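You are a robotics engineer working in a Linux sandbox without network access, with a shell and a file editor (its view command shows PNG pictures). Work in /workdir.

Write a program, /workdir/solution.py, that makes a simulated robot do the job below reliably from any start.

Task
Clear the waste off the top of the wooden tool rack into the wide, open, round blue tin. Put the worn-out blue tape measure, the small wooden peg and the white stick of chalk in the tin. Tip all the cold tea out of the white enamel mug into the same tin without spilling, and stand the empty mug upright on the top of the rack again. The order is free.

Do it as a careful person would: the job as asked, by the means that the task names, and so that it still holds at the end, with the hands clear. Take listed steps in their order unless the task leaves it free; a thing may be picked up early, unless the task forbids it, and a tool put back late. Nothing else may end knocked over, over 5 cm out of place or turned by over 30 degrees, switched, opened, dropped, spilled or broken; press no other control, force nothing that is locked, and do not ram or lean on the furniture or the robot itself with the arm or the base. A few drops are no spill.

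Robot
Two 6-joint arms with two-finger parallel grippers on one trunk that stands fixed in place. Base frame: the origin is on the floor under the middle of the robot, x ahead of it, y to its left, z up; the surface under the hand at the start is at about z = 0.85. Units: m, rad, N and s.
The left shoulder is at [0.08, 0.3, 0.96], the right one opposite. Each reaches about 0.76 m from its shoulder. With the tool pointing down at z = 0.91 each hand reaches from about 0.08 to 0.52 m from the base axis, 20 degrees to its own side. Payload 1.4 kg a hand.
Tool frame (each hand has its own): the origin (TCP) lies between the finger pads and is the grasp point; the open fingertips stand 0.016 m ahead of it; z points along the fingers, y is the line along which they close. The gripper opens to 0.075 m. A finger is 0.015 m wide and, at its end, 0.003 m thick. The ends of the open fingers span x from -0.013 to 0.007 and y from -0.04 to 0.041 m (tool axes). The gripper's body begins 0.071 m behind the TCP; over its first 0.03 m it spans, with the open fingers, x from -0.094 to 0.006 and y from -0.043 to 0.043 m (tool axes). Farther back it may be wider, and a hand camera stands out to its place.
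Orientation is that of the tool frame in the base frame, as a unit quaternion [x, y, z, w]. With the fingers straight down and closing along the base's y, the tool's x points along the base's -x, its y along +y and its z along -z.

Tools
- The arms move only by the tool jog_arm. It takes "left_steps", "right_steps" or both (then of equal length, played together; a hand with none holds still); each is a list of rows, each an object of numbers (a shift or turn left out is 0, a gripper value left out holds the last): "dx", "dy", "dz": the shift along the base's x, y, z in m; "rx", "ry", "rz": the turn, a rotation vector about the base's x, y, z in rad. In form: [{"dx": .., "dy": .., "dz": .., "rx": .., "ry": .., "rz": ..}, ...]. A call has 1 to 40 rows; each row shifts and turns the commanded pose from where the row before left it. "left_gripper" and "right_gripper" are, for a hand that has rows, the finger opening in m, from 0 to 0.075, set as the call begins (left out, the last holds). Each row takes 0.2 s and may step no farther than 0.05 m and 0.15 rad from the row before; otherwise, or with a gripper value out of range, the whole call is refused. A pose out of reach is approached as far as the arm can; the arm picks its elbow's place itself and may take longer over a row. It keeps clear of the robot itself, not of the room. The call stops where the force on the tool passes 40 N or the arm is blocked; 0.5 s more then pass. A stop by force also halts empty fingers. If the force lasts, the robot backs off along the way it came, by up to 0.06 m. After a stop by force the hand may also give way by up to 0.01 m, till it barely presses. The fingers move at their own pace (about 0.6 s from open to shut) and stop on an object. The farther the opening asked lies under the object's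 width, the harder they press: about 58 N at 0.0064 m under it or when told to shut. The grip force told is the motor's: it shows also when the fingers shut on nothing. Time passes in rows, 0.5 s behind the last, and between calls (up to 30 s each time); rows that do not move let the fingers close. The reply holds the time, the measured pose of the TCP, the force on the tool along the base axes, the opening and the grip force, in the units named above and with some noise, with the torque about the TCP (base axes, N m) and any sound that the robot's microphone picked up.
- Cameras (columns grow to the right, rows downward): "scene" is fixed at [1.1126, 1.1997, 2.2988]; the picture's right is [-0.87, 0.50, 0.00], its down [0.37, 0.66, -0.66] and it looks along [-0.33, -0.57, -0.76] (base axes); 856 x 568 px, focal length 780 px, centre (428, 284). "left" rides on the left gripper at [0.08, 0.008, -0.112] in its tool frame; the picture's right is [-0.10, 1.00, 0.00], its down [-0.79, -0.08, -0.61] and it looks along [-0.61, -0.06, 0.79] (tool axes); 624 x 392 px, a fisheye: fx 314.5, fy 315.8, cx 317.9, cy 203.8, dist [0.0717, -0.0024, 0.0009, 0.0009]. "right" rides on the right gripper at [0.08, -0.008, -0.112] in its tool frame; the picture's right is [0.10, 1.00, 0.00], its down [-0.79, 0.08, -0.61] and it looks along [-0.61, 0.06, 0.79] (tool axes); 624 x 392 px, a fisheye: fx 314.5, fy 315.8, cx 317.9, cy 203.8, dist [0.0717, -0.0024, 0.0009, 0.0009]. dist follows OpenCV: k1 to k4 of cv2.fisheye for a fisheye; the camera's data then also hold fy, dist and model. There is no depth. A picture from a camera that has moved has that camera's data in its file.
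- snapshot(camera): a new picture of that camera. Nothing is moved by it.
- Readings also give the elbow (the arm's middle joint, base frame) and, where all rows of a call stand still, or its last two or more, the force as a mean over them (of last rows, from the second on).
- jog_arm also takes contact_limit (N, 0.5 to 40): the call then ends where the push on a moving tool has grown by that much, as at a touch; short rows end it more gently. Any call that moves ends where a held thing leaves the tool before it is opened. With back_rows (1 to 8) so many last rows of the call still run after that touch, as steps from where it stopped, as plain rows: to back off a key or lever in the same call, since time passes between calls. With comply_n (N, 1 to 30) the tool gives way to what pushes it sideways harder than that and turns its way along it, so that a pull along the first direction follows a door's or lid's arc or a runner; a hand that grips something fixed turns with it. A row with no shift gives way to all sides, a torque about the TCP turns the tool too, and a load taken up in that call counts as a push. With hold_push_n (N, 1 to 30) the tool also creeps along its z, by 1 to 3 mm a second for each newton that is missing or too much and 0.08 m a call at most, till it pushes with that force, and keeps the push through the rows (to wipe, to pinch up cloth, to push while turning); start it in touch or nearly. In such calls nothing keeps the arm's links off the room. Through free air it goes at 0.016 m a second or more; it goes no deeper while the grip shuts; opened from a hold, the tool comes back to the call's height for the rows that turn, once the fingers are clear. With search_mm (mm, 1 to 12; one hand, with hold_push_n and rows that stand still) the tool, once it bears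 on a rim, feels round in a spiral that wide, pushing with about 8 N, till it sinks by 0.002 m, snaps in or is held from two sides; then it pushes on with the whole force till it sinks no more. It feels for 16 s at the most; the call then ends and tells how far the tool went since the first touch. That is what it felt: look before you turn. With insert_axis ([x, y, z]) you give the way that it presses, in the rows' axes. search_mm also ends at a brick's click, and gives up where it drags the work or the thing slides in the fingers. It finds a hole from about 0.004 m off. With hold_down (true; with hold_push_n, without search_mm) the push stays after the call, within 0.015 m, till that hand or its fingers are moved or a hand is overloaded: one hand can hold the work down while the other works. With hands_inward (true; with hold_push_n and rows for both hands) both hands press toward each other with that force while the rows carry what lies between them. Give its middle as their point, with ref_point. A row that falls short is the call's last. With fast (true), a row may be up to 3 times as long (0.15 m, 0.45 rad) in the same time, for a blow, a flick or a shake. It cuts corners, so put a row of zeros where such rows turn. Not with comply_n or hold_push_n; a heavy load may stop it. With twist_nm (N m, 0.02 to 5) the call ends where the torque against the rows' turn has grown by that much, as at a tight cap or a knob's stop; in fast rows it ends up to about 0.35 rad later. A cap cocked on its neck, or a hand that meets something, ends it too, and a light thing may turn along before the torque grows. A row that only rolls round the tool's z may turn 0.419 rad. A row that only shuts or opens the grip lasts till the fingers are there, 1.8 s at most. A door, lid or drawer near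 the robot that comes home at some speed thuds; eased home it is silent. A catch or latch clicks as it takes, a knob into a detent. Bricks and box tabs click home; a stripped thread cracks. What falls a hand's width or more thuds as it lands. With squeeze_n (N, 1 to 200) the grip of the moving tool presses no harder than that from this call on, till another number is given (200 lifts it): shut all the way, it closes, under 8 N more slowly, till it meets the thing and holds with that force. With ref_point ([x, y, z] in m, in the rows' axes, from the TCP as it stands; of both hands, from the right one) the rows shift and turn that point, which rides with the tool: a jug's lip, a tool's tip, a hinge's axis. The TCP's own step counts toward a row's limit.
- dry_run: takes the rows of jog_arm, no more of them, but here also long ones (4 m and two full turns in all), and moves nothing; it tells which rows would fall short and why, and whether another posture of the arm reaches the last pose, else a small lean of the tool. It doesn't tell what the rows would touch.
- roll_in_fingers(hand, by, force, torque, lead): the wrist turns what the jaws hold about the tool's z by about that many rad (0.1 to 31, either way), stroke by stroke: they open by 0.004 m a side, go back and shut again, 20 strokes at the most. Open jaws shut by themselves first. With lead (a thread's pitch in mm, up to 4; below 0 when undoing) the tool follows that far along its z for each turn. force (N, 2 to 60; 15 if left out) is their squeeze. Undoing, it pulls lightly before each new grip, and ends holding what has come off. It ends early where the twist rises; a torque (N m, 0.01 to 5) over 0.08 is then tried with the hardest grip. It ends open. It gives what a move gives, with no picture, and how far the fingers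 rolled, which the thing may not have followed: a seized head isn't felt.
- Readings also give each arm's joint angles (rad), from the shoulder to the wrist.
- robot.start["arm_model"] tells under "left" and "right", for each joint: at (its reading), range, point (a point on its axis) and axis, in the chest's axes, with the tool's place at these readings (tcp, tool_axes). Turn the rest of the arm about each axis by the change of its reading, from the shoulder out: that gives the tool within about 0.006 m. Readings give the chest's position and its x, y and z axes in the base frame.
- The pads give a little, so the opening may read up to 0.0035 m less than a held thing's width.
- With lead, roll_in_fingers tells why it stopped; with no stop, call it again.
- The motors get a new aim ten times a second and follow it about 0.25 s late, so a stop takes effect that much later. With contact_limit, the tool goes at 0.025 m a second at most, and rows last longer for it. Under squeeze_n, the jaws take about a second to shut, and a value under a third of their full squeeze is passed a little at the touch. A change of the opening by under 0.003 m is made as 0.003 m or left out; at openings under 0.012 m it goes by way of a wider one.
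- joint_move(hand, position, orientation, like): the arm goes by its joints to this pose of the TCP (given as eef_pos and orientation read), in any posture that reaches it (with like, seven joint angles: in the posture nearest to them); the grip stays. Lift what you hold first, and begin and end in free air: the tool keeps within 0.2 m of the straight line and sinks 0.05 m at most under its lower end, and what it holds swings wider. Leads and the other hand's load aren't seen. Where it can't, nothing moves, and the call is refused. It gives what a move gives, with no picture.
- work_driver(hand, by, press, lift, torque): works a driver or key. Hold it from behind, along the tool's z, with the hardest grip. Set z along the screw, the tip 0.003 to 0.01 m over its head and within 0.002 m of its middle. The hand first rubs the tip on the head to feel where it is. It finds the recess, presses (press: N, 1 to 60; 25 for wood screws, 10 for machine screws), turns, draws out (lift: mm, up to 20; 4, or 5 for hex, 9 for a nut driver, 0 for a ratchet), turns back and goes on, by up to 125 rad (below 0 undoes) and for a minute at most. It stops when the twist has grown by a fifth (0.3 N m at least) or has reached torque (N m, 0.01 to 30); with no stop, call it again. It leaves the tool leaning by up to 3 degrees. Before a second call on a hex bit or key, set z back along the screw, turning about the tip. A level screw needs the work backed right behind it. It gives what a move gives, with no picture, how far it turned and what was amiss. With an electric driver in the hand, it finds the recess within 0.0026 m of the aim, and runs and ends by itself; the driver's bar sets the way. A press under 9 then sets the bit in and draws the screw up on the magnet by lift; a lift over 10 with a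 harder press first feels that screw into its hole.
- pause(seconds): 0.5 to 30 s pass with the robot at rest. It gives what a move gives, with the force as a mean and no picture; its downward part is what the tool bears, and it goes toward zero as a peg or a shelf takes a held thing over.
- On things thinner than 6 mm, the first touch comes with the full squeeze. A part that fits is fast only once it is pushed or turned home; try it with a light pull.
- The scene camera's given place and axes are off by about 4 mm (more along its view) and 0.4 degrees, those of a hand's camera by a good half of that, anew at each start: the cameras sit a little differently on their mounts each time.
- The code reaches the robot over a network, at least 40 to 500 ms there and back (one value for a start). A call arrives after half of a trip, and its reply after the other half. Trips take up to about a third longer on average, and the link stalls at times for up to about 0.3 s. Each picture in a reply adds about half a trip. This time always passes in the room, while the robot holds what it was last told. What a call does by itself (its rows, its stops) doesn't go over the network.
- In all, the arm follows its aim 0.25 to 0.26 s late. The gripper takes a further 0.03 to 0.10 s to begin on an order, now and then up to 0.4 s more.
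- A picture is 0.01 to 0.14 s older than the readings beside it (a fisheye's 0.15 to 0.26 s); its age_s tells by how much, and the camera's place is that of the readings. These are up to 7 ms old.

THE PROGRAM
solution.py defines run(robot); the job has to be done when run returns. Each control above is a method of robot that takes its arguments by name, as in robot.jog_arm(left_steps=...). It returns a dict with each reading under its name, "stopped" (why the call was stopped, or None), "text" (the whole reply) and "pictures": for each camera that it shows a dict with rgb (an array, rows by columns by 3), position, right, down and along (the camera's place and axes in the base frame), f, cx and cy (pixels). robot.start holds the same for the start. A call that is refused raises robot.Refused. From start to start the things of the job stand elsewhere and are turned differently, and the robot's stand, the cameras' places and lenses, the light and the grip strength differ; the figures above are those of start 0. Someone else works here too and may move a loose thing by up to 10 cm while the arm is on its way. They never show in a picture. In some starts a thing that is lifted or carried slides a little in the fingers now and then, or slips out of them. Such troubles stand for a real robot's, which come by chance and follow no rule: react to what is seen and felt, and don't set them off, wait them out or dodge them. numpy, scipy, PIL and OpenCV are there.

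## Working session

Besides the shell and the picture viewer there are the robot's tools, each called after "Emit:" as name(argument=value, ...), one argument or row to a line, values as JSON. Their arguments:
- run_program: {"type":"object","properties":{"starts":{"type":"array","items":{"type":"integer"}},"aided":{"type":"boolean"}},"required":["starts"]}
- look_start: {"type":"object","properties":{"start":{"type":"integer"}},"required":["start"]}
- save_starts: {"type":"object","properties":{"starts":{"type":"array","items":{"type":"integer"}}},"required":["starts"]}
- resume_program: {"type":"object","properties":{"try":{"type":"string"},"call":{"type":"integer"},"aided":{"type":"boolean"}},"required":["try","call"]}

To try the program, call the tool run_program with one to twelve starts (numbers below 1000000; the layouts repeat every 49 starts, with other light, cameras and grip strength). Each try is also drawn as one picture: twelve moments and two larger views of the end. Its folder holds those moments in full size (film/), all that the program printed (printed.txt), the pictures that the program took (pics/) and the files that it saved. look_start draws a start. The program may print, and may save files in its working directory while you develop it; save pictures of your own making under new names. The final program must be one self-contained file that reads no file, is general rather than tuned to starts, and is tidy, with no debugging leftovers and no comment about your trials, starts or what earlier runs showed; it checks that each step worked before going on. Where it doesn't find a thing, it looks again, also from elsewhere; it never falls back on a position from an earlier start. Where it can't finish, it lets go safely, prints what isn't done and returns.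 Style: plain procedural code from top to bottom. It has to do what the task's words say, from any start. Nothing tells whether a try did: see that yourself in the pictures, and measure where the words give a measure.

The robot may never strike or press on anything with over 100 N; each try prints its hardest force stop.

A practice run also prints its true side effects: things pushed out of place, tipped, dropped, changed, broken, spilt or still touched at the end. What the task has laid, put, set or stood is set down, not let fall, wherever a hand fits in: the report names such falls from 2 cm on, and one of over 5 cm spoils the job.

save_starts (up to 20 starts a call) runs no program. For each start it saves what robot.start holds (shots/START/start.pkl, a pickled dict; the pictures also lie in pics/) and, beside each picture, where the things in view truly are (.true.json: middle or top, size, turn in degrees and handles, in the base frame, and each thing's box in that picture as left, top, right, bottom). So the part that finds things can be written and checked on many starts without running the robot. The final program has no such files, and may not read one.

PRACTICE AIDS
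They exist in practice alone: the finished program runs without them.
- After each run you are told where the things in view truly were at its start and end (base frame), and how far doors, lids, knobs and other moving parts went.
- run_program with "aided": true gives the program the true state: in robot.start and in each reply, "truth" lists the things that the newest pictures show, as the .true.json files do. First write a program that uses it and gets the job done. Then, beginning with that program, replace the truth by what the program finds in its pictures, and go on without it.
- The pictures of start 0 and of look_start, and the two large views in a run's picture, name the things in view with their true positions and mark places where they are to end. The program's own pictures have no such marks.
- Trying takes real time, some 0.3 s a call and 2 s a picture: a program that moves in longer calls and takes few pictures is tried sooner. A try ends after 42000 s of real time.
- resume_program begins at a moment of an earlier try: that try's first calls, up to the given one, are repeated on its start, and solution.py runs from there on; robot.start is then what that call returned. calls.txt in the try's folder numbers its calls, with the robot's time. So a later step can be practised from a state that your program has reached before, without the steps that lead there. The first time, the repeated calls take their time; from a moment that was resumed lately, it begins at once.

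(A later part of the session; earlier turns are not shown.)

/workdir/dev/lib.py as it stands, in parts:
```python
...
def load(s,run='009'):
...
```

View /workdir/pics/ends.png

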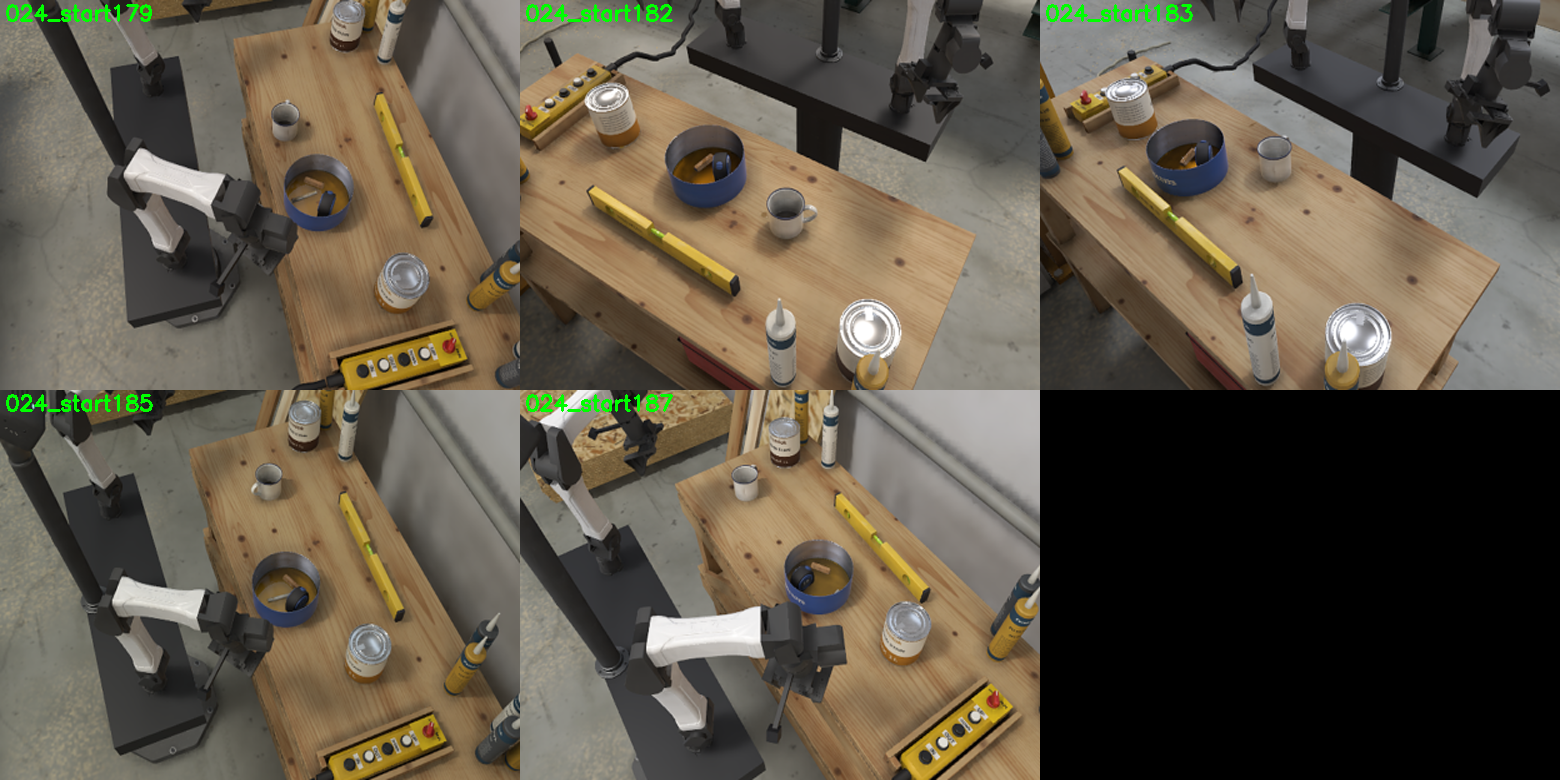

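View /workdir/runs/024_start185/film.png

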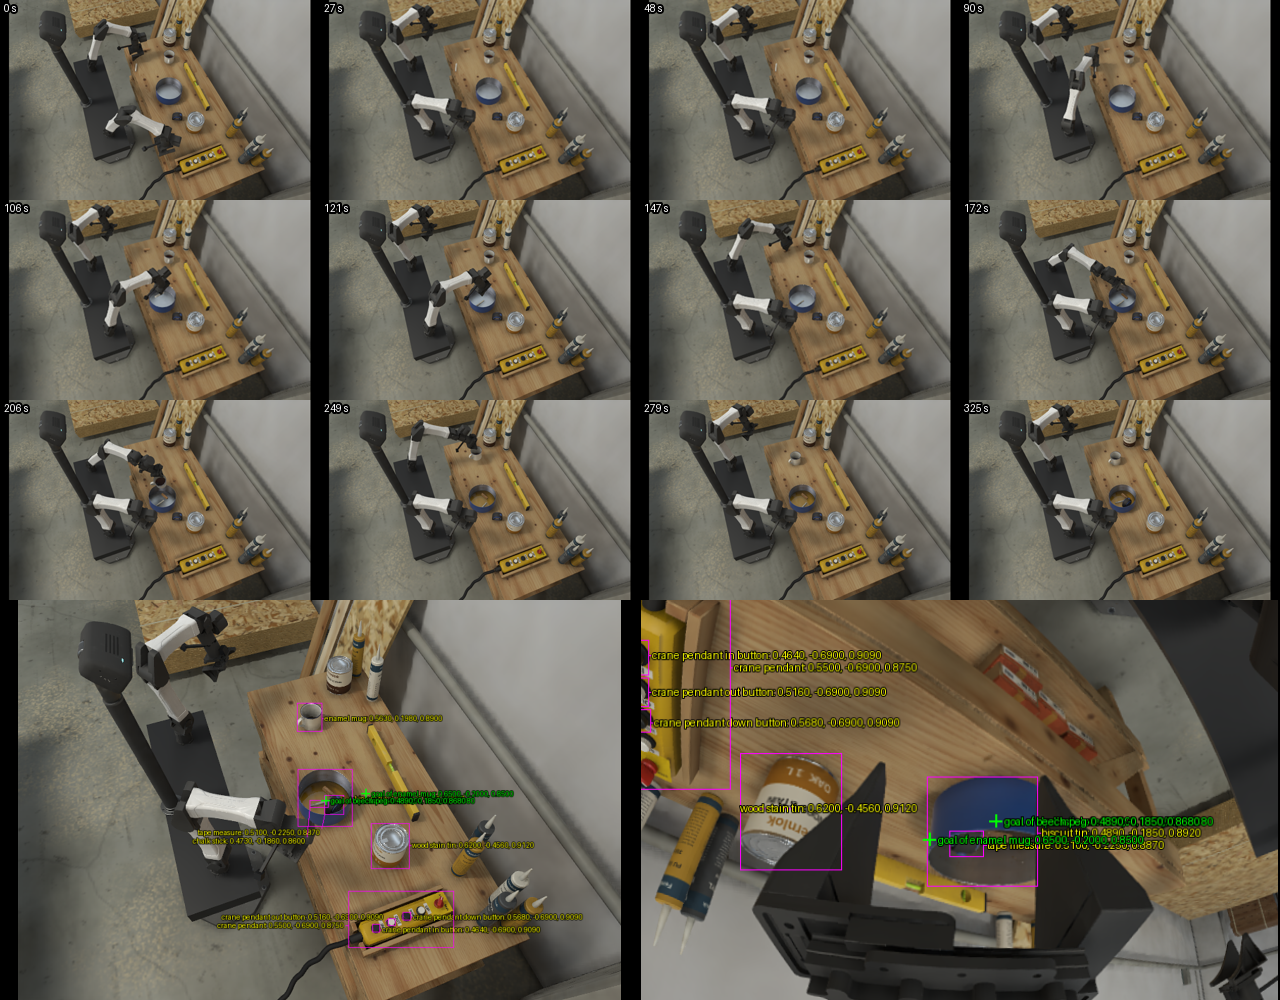

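```bash
cd /workdir && cat > dev/tins.py <<'EOF'
import sys, cv2, numpy as np, json, glob
T = {"022_start173": (.61,-.135), "022_start175": (.504,-.037), "022_start176": (.567,.053), "022_start177": (.59,-.074), "022_start178": (.527,-.018),
     "024_start179": (.491,-.219), "024_start182": (.563,-.027), "024_start183": (.629,-.185), "024_start185": (.489,-.185), "024_start187": (.548,-.106)}
def proj(c, P):
    d = P - np.array(c["position"]); x, y, z = d @ c["right"], d @ c["down"], d @ c["along"]
    if "dist" in c:
        r = np.hypot(x, y); a = np.arctan2(r, z); s = a * (1 + c["dist"][0] * a**2) / r
    else: s = 1 / z
    return np.array([c["cx"] + c["f"] * x * s, c["cy"] + c["f"] * y * s])
rows = []
for run, xy in T.items():
    P = np.array([*xy, .89]); fs = sorted(glob.glob(f"/workdir/runs/{run}/pics/*.png"))
    hand = []
    for f in fs[len(fs) * 2 // 3:]:
        if "scene" in f: continue
        c = json.load(open(f[:-3] + "json")); d = P - np.array(c["position"]); u = proj(c, P)
        if 40 < u[0] < 590 and 20 < u[1] < 370: hand.append((d[2] / np.linalg.norm(d), f, u, np.linalg.norm(d)))
    tiles = []
    for _, f, u, dist in sorted(hand, key=lambda t: t[0])[:2]:
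        a = cv2.getRectSubPix(cv2.imread(f), (int(75 / dist),) * 2, tuple(map(float, u)))
        tiles.append(cv2.resize(a[::-1, ::-1], (200, 200), interpolation=cv2.INTER_CUBIC))
    c0 = json.load(open(fs[0].rsplit("/", 1)[0] + "/000_scene.json"))
    sc = [f for f in fs if "scene" in f]
    for f in (sc[-3], sc[-1]):
        a = cv2.getRectSubPix(cv2.imread(f), (110, 110), tuple(map(float, proj(c0, P))))
        tiles.append(cv2.resize(a, (200, 200), interpolation=cv2.INTER_CUBIC))
    while len(tiles) < 4: tiles.append(tiles[0] * 0)
    r = np.hstack(tiles); r = np.clip(r * 1.4, 0, 255).astype(np.uint8); cv2.putText(r, run[-3:], (3, 18), 0, .6, (0, 255, 0), 2); rows.append(r)
cv2.imwrite("/workdir/pics/tins.png", np.vstack([np.hstack(rows[i:i + 2]) for i in range(0, len(rows), 2)]))
EOF
python dev/tins.py
```

```text
(no output)
```

View /workdir/pics/tins.png

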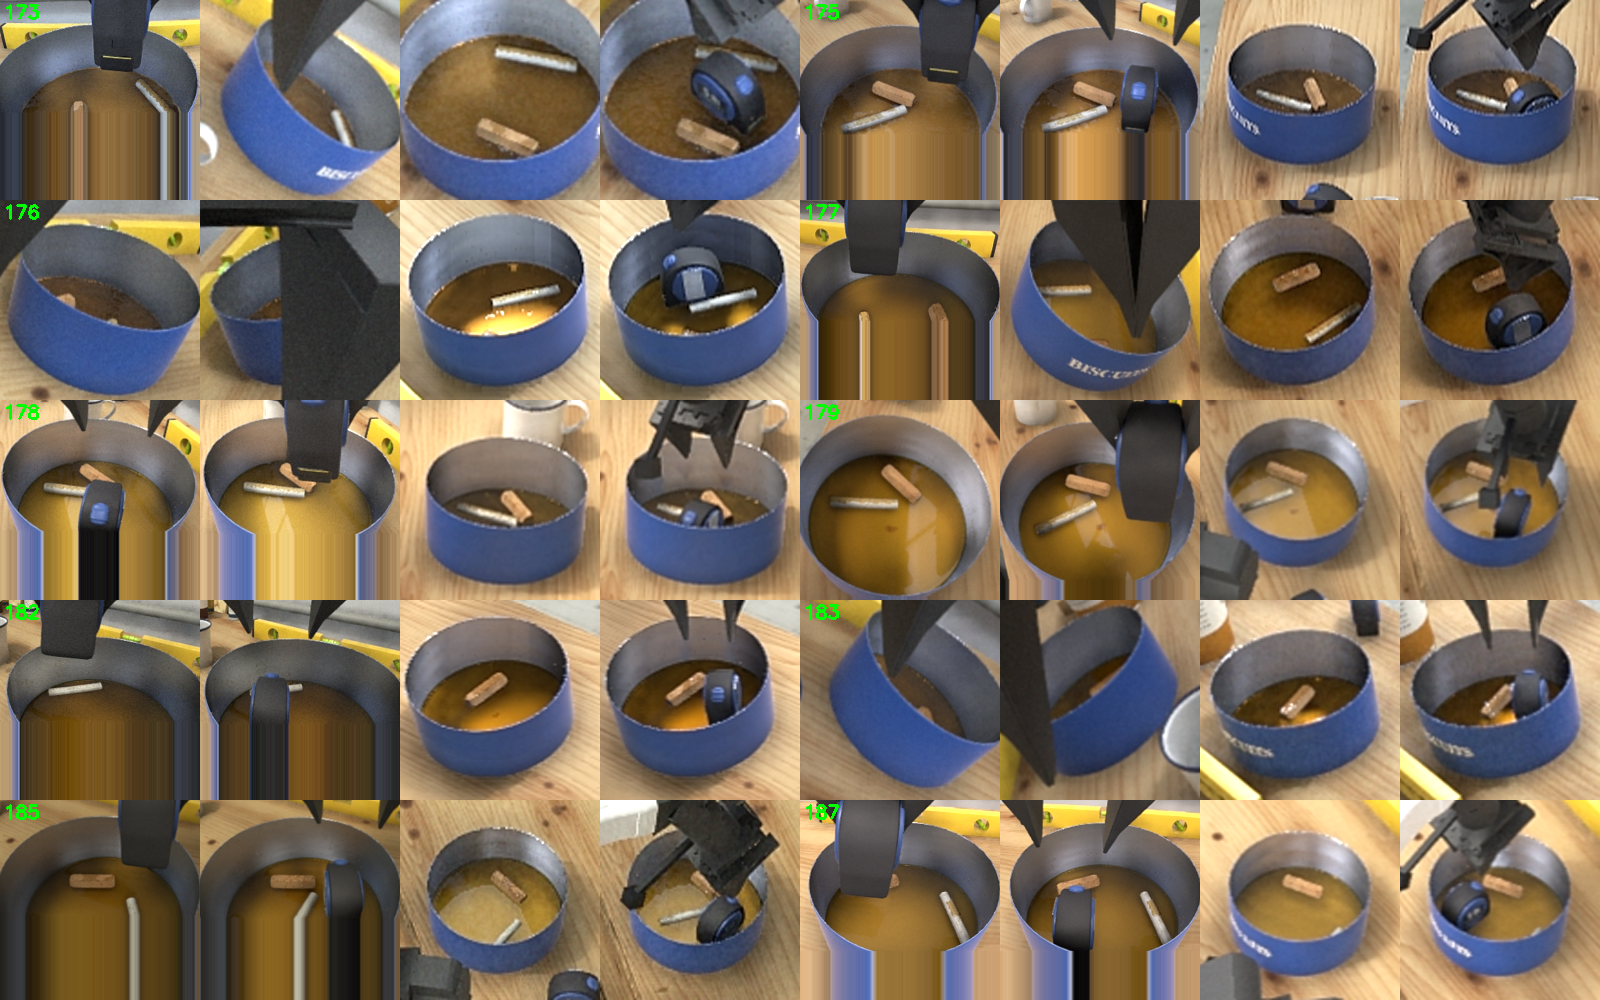

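```bash
cd /workdir && python - <<'EOF'
import cv2, numpy as np, json, glob
def proj(c, P):
    d = P - np.array(c["position"]); x, y, z = d @ c["right"], d @ c["down"], d @ c["along"]
    r = np.hypot(x, y); a = np.arctan2(r, z); s = a * (1 + c["dist"][0] * a**2) / r
    return np.array([c["cx"] + c["f"] * x * s, c["cy"] + c["f"] * y * s])
fs = [f for f in sorted(glob.glob("runs/024_start183/pics/*right.png"))][-3:]
top = []
for f in fs[-2:]:
    a = np.clip(cv2.imread(f)[::-1, ::-1] * 1.4, 0, 255).astype(np.uint8); a = cv2.resize(a, (750, 470)); cv2.putText(a, f[-13:], (5, 20), 0, .7, (0, 255, 0), 2); top.append(a)
M = {"022_start173": (.468,.019), "022_start175": (.57,.312), "022_start176": (.548,.302), "022_start177": (.586,.192), "022_start178": (.575,.202),
     "024_start179": (.464,.054), "024_start182": (.577,.237), "024_start183": (.473,-.01), "024_start185": (.563,.198), "024_start187": (.574,.352)}
tiles = []
for run, xy in M.items():
    P = np.array([*xy, .93]); fs = sorted(glob.glob(f"runs/{run}/pics/*.png")); best = []
    for f in fs[-24:]:
        if "scene" in f: continue
        c = json.load(open(f[:-3] + "json")); d = P - np.array(c["position"]); u = proj(c, P)
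        if 40 < u[0] < 590 and 20 < u[1] < 330 and np.linalg.norm(d) > .13: best.append((d[2] / np.linalg.norm(d), f, u, np.linalg.norm(d)))
    _, f, u, dist = min(best, key=lambda t: t[0])
    a = cv2.resize(cv2.getRectSubPix(cv2.imread(f), (int(55 / dist),) * 2, tuple(map(float, u)))[::-1, ::-1], (300, 300), interpolation=cv2.INTER_CUBIC)
    cv2.putText(a, run[-3:] + " " + f.split("/")[-1][:-4], (3, 18), 0, .6, (0, 255, 0), 2); tiles.append(a)
cv2.imwrite("pics/tmp.png", np.vstack([np.hstack(top), np.hstack(tiles[:5]), np.hstack(tiles[5:])]))
EOF
```

```text
(no output)
```

View /workdir/pics/tmp.png

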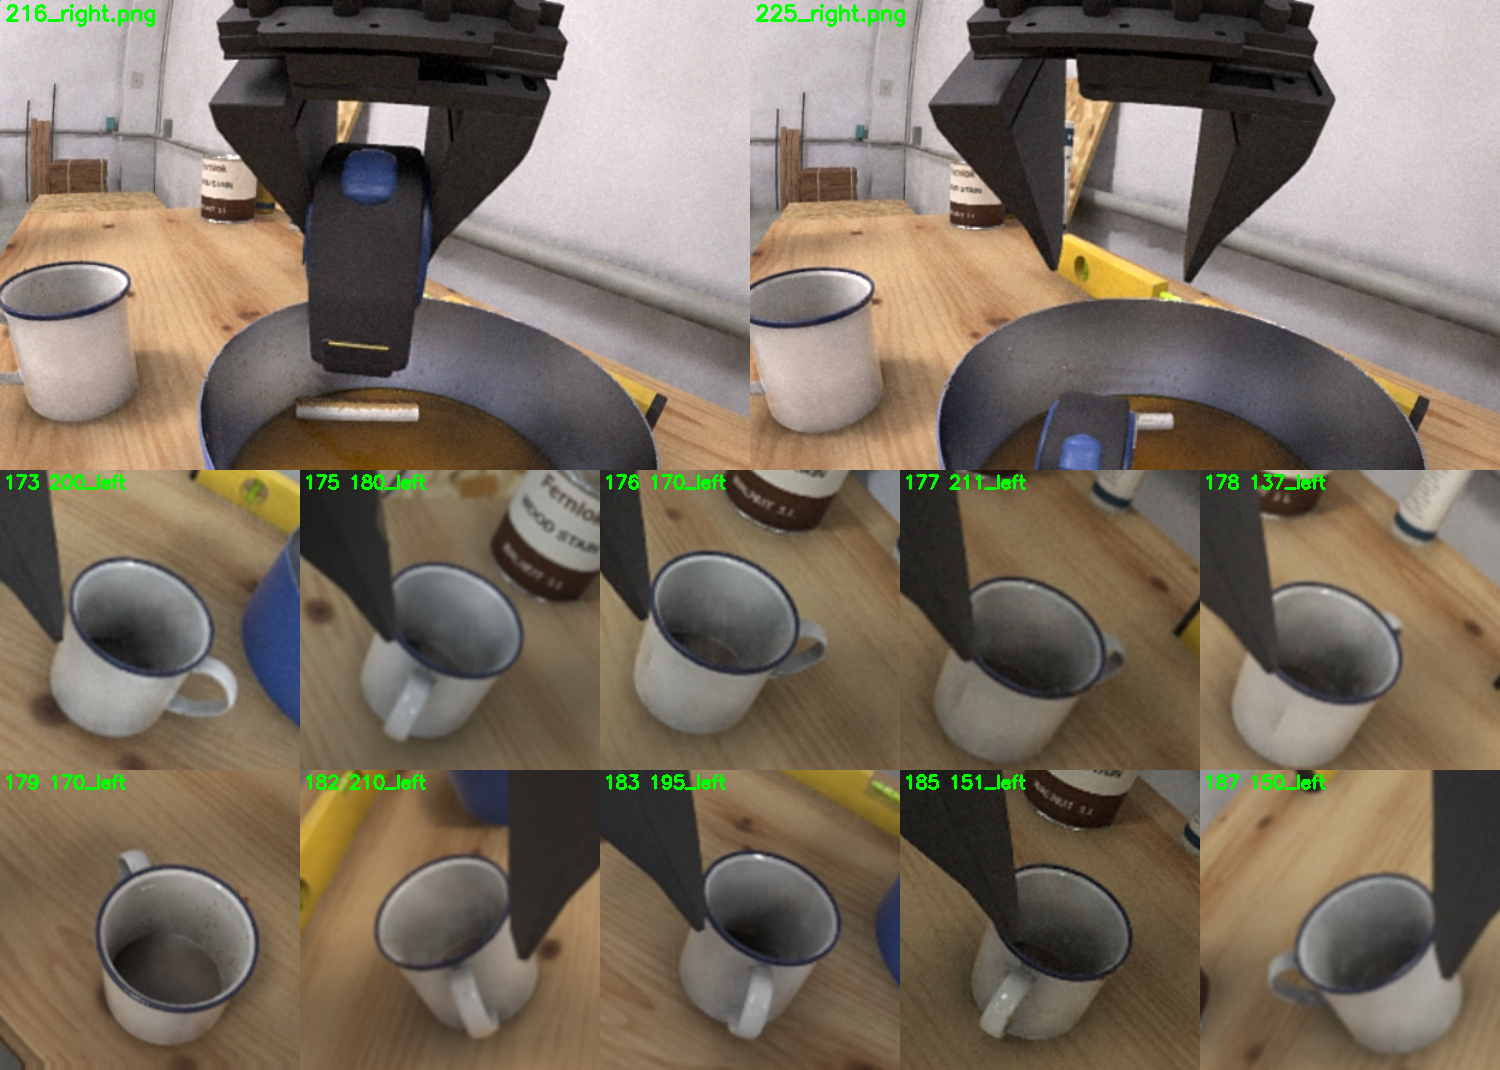

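```bash
cd /workdir && python - <<'EOF'
import cv2, numpy as np, json, glob
def proj(c, P):
    d = P - np.array(c["position"]); x, y, z = d @ c["right"], d @ c["down"], d @ c["along"]
    if "dist" in c:
        r = np.hypot(x, y); a = np.arctan2(r, z); s = a * (1 + c["dist"][0] * a**2) / r
    else: s = 1 / z
    return np.array([c["cx"] + c["f"] * x * s, c["cy"] + c["f"] * y * s])
items = [("024_start179","170_left",(.464,.054)),("022_start176","170_left",(.548,.302)),("022_start175","180_left",(.57,.312)),
         ("022_start177","151_left",(.592,.185)),("022_start177","211_left",(.586,.192)),("022_start177","170_scene",(.592,.185)),("022_start177","218_scene",(.586,.192)),("022_start177","032_scene",(.6,.15))]
tiles=[]
for run,n,xy in items:
    f=f"runs/{run}/pics/{n}.png"; jf=f[:-3]+"json" if "scene" not in n else f"runs/{run}/pics/000_scene.json"
    c=json.load(open(jf)); P=np.array([*xy,.93]); dist=np.linalg.norm(P-c["position"]); u=proj(c,P)
    a=cv2.getRectSubPix(cv2.imread(f),(int(.15*c["f"]/dist),)*2,tuple(map(float,u)))
    if "scene" not in n: a=a[::-1,::-1]
    a=cv2.resize(np.clip(a*1.5,0,255).astype(np.uint8),(380,380),interpolation=cv2.INTER_CUBIC); cv2.putText(a,run[-3:]+" "+n,(3,18),0,.6,(0,255,0),2); tiles.append(a)
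cv2.imwrite("pics/tmp.png",np.vstack([np.hstack(tiles[:4]),np.hstack(tiles[4:])]))
EOF
ls runs/024_start179/pics/*.png | sed 's/.*\///' | tail -28 | tr '\n' ' '
```

```text
139_right.png 149_left.png 151_left.png 154_left.png 156_scene.png 158_right.png 161_right.png 165_left.png 167_left.png 170_left.png 172_left.png 174_left.png 177_right.png 180_right.png 182_right.png 184_right.png 186_right.png 188_scene.png 191_right.png 193_right.png 195_right.png 199_right.png 205_scene.png 206_left.png 207_right.png 215_scene.png 216_left.png 217_right.png 
```

View /workdir/pics/tmp.png

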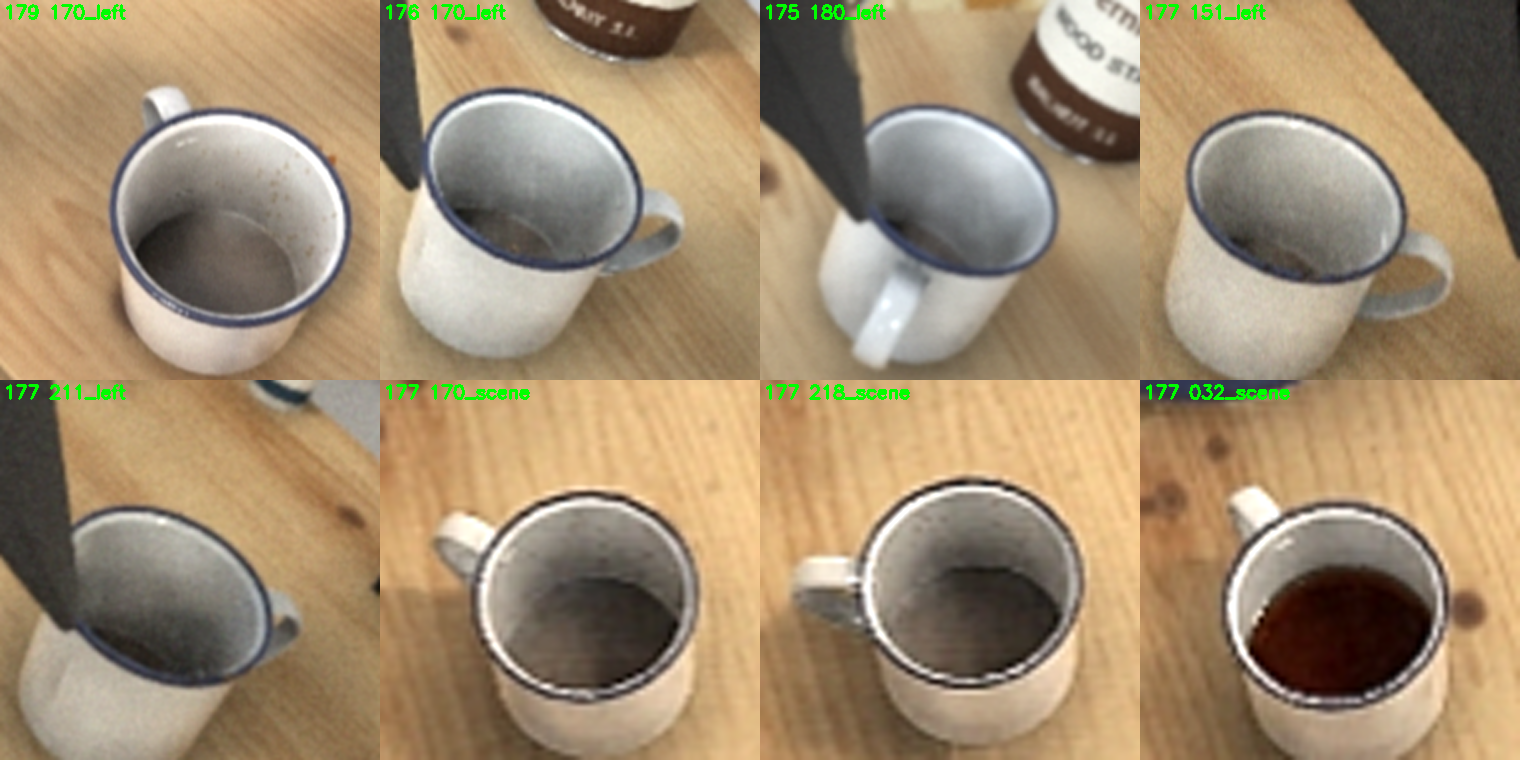

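```bash
cd /workdir && cmp solution.py runs/024_start187/solution.py && cmp solution.py runs/022_start173/solution.py && echo "same file as tested" && grep -n -E "open\(|pickle|truth|DEV|imwrite|sleep" solution.py; grep -n "^import\|^from\|print(" solution.py
```

```text
same file as tested
7:import cv2
8:import numpy as np
9:from scipy import ndimage
10:from scipy.spatial.transform import Rotation
848:    print(f"The {name} slipped out of the fingers" + ("; tea may have been spilt." if name == "mug" else "."))
1338:        print("A call was refused:", refusal)
1344:            print("Not done:", text)
```

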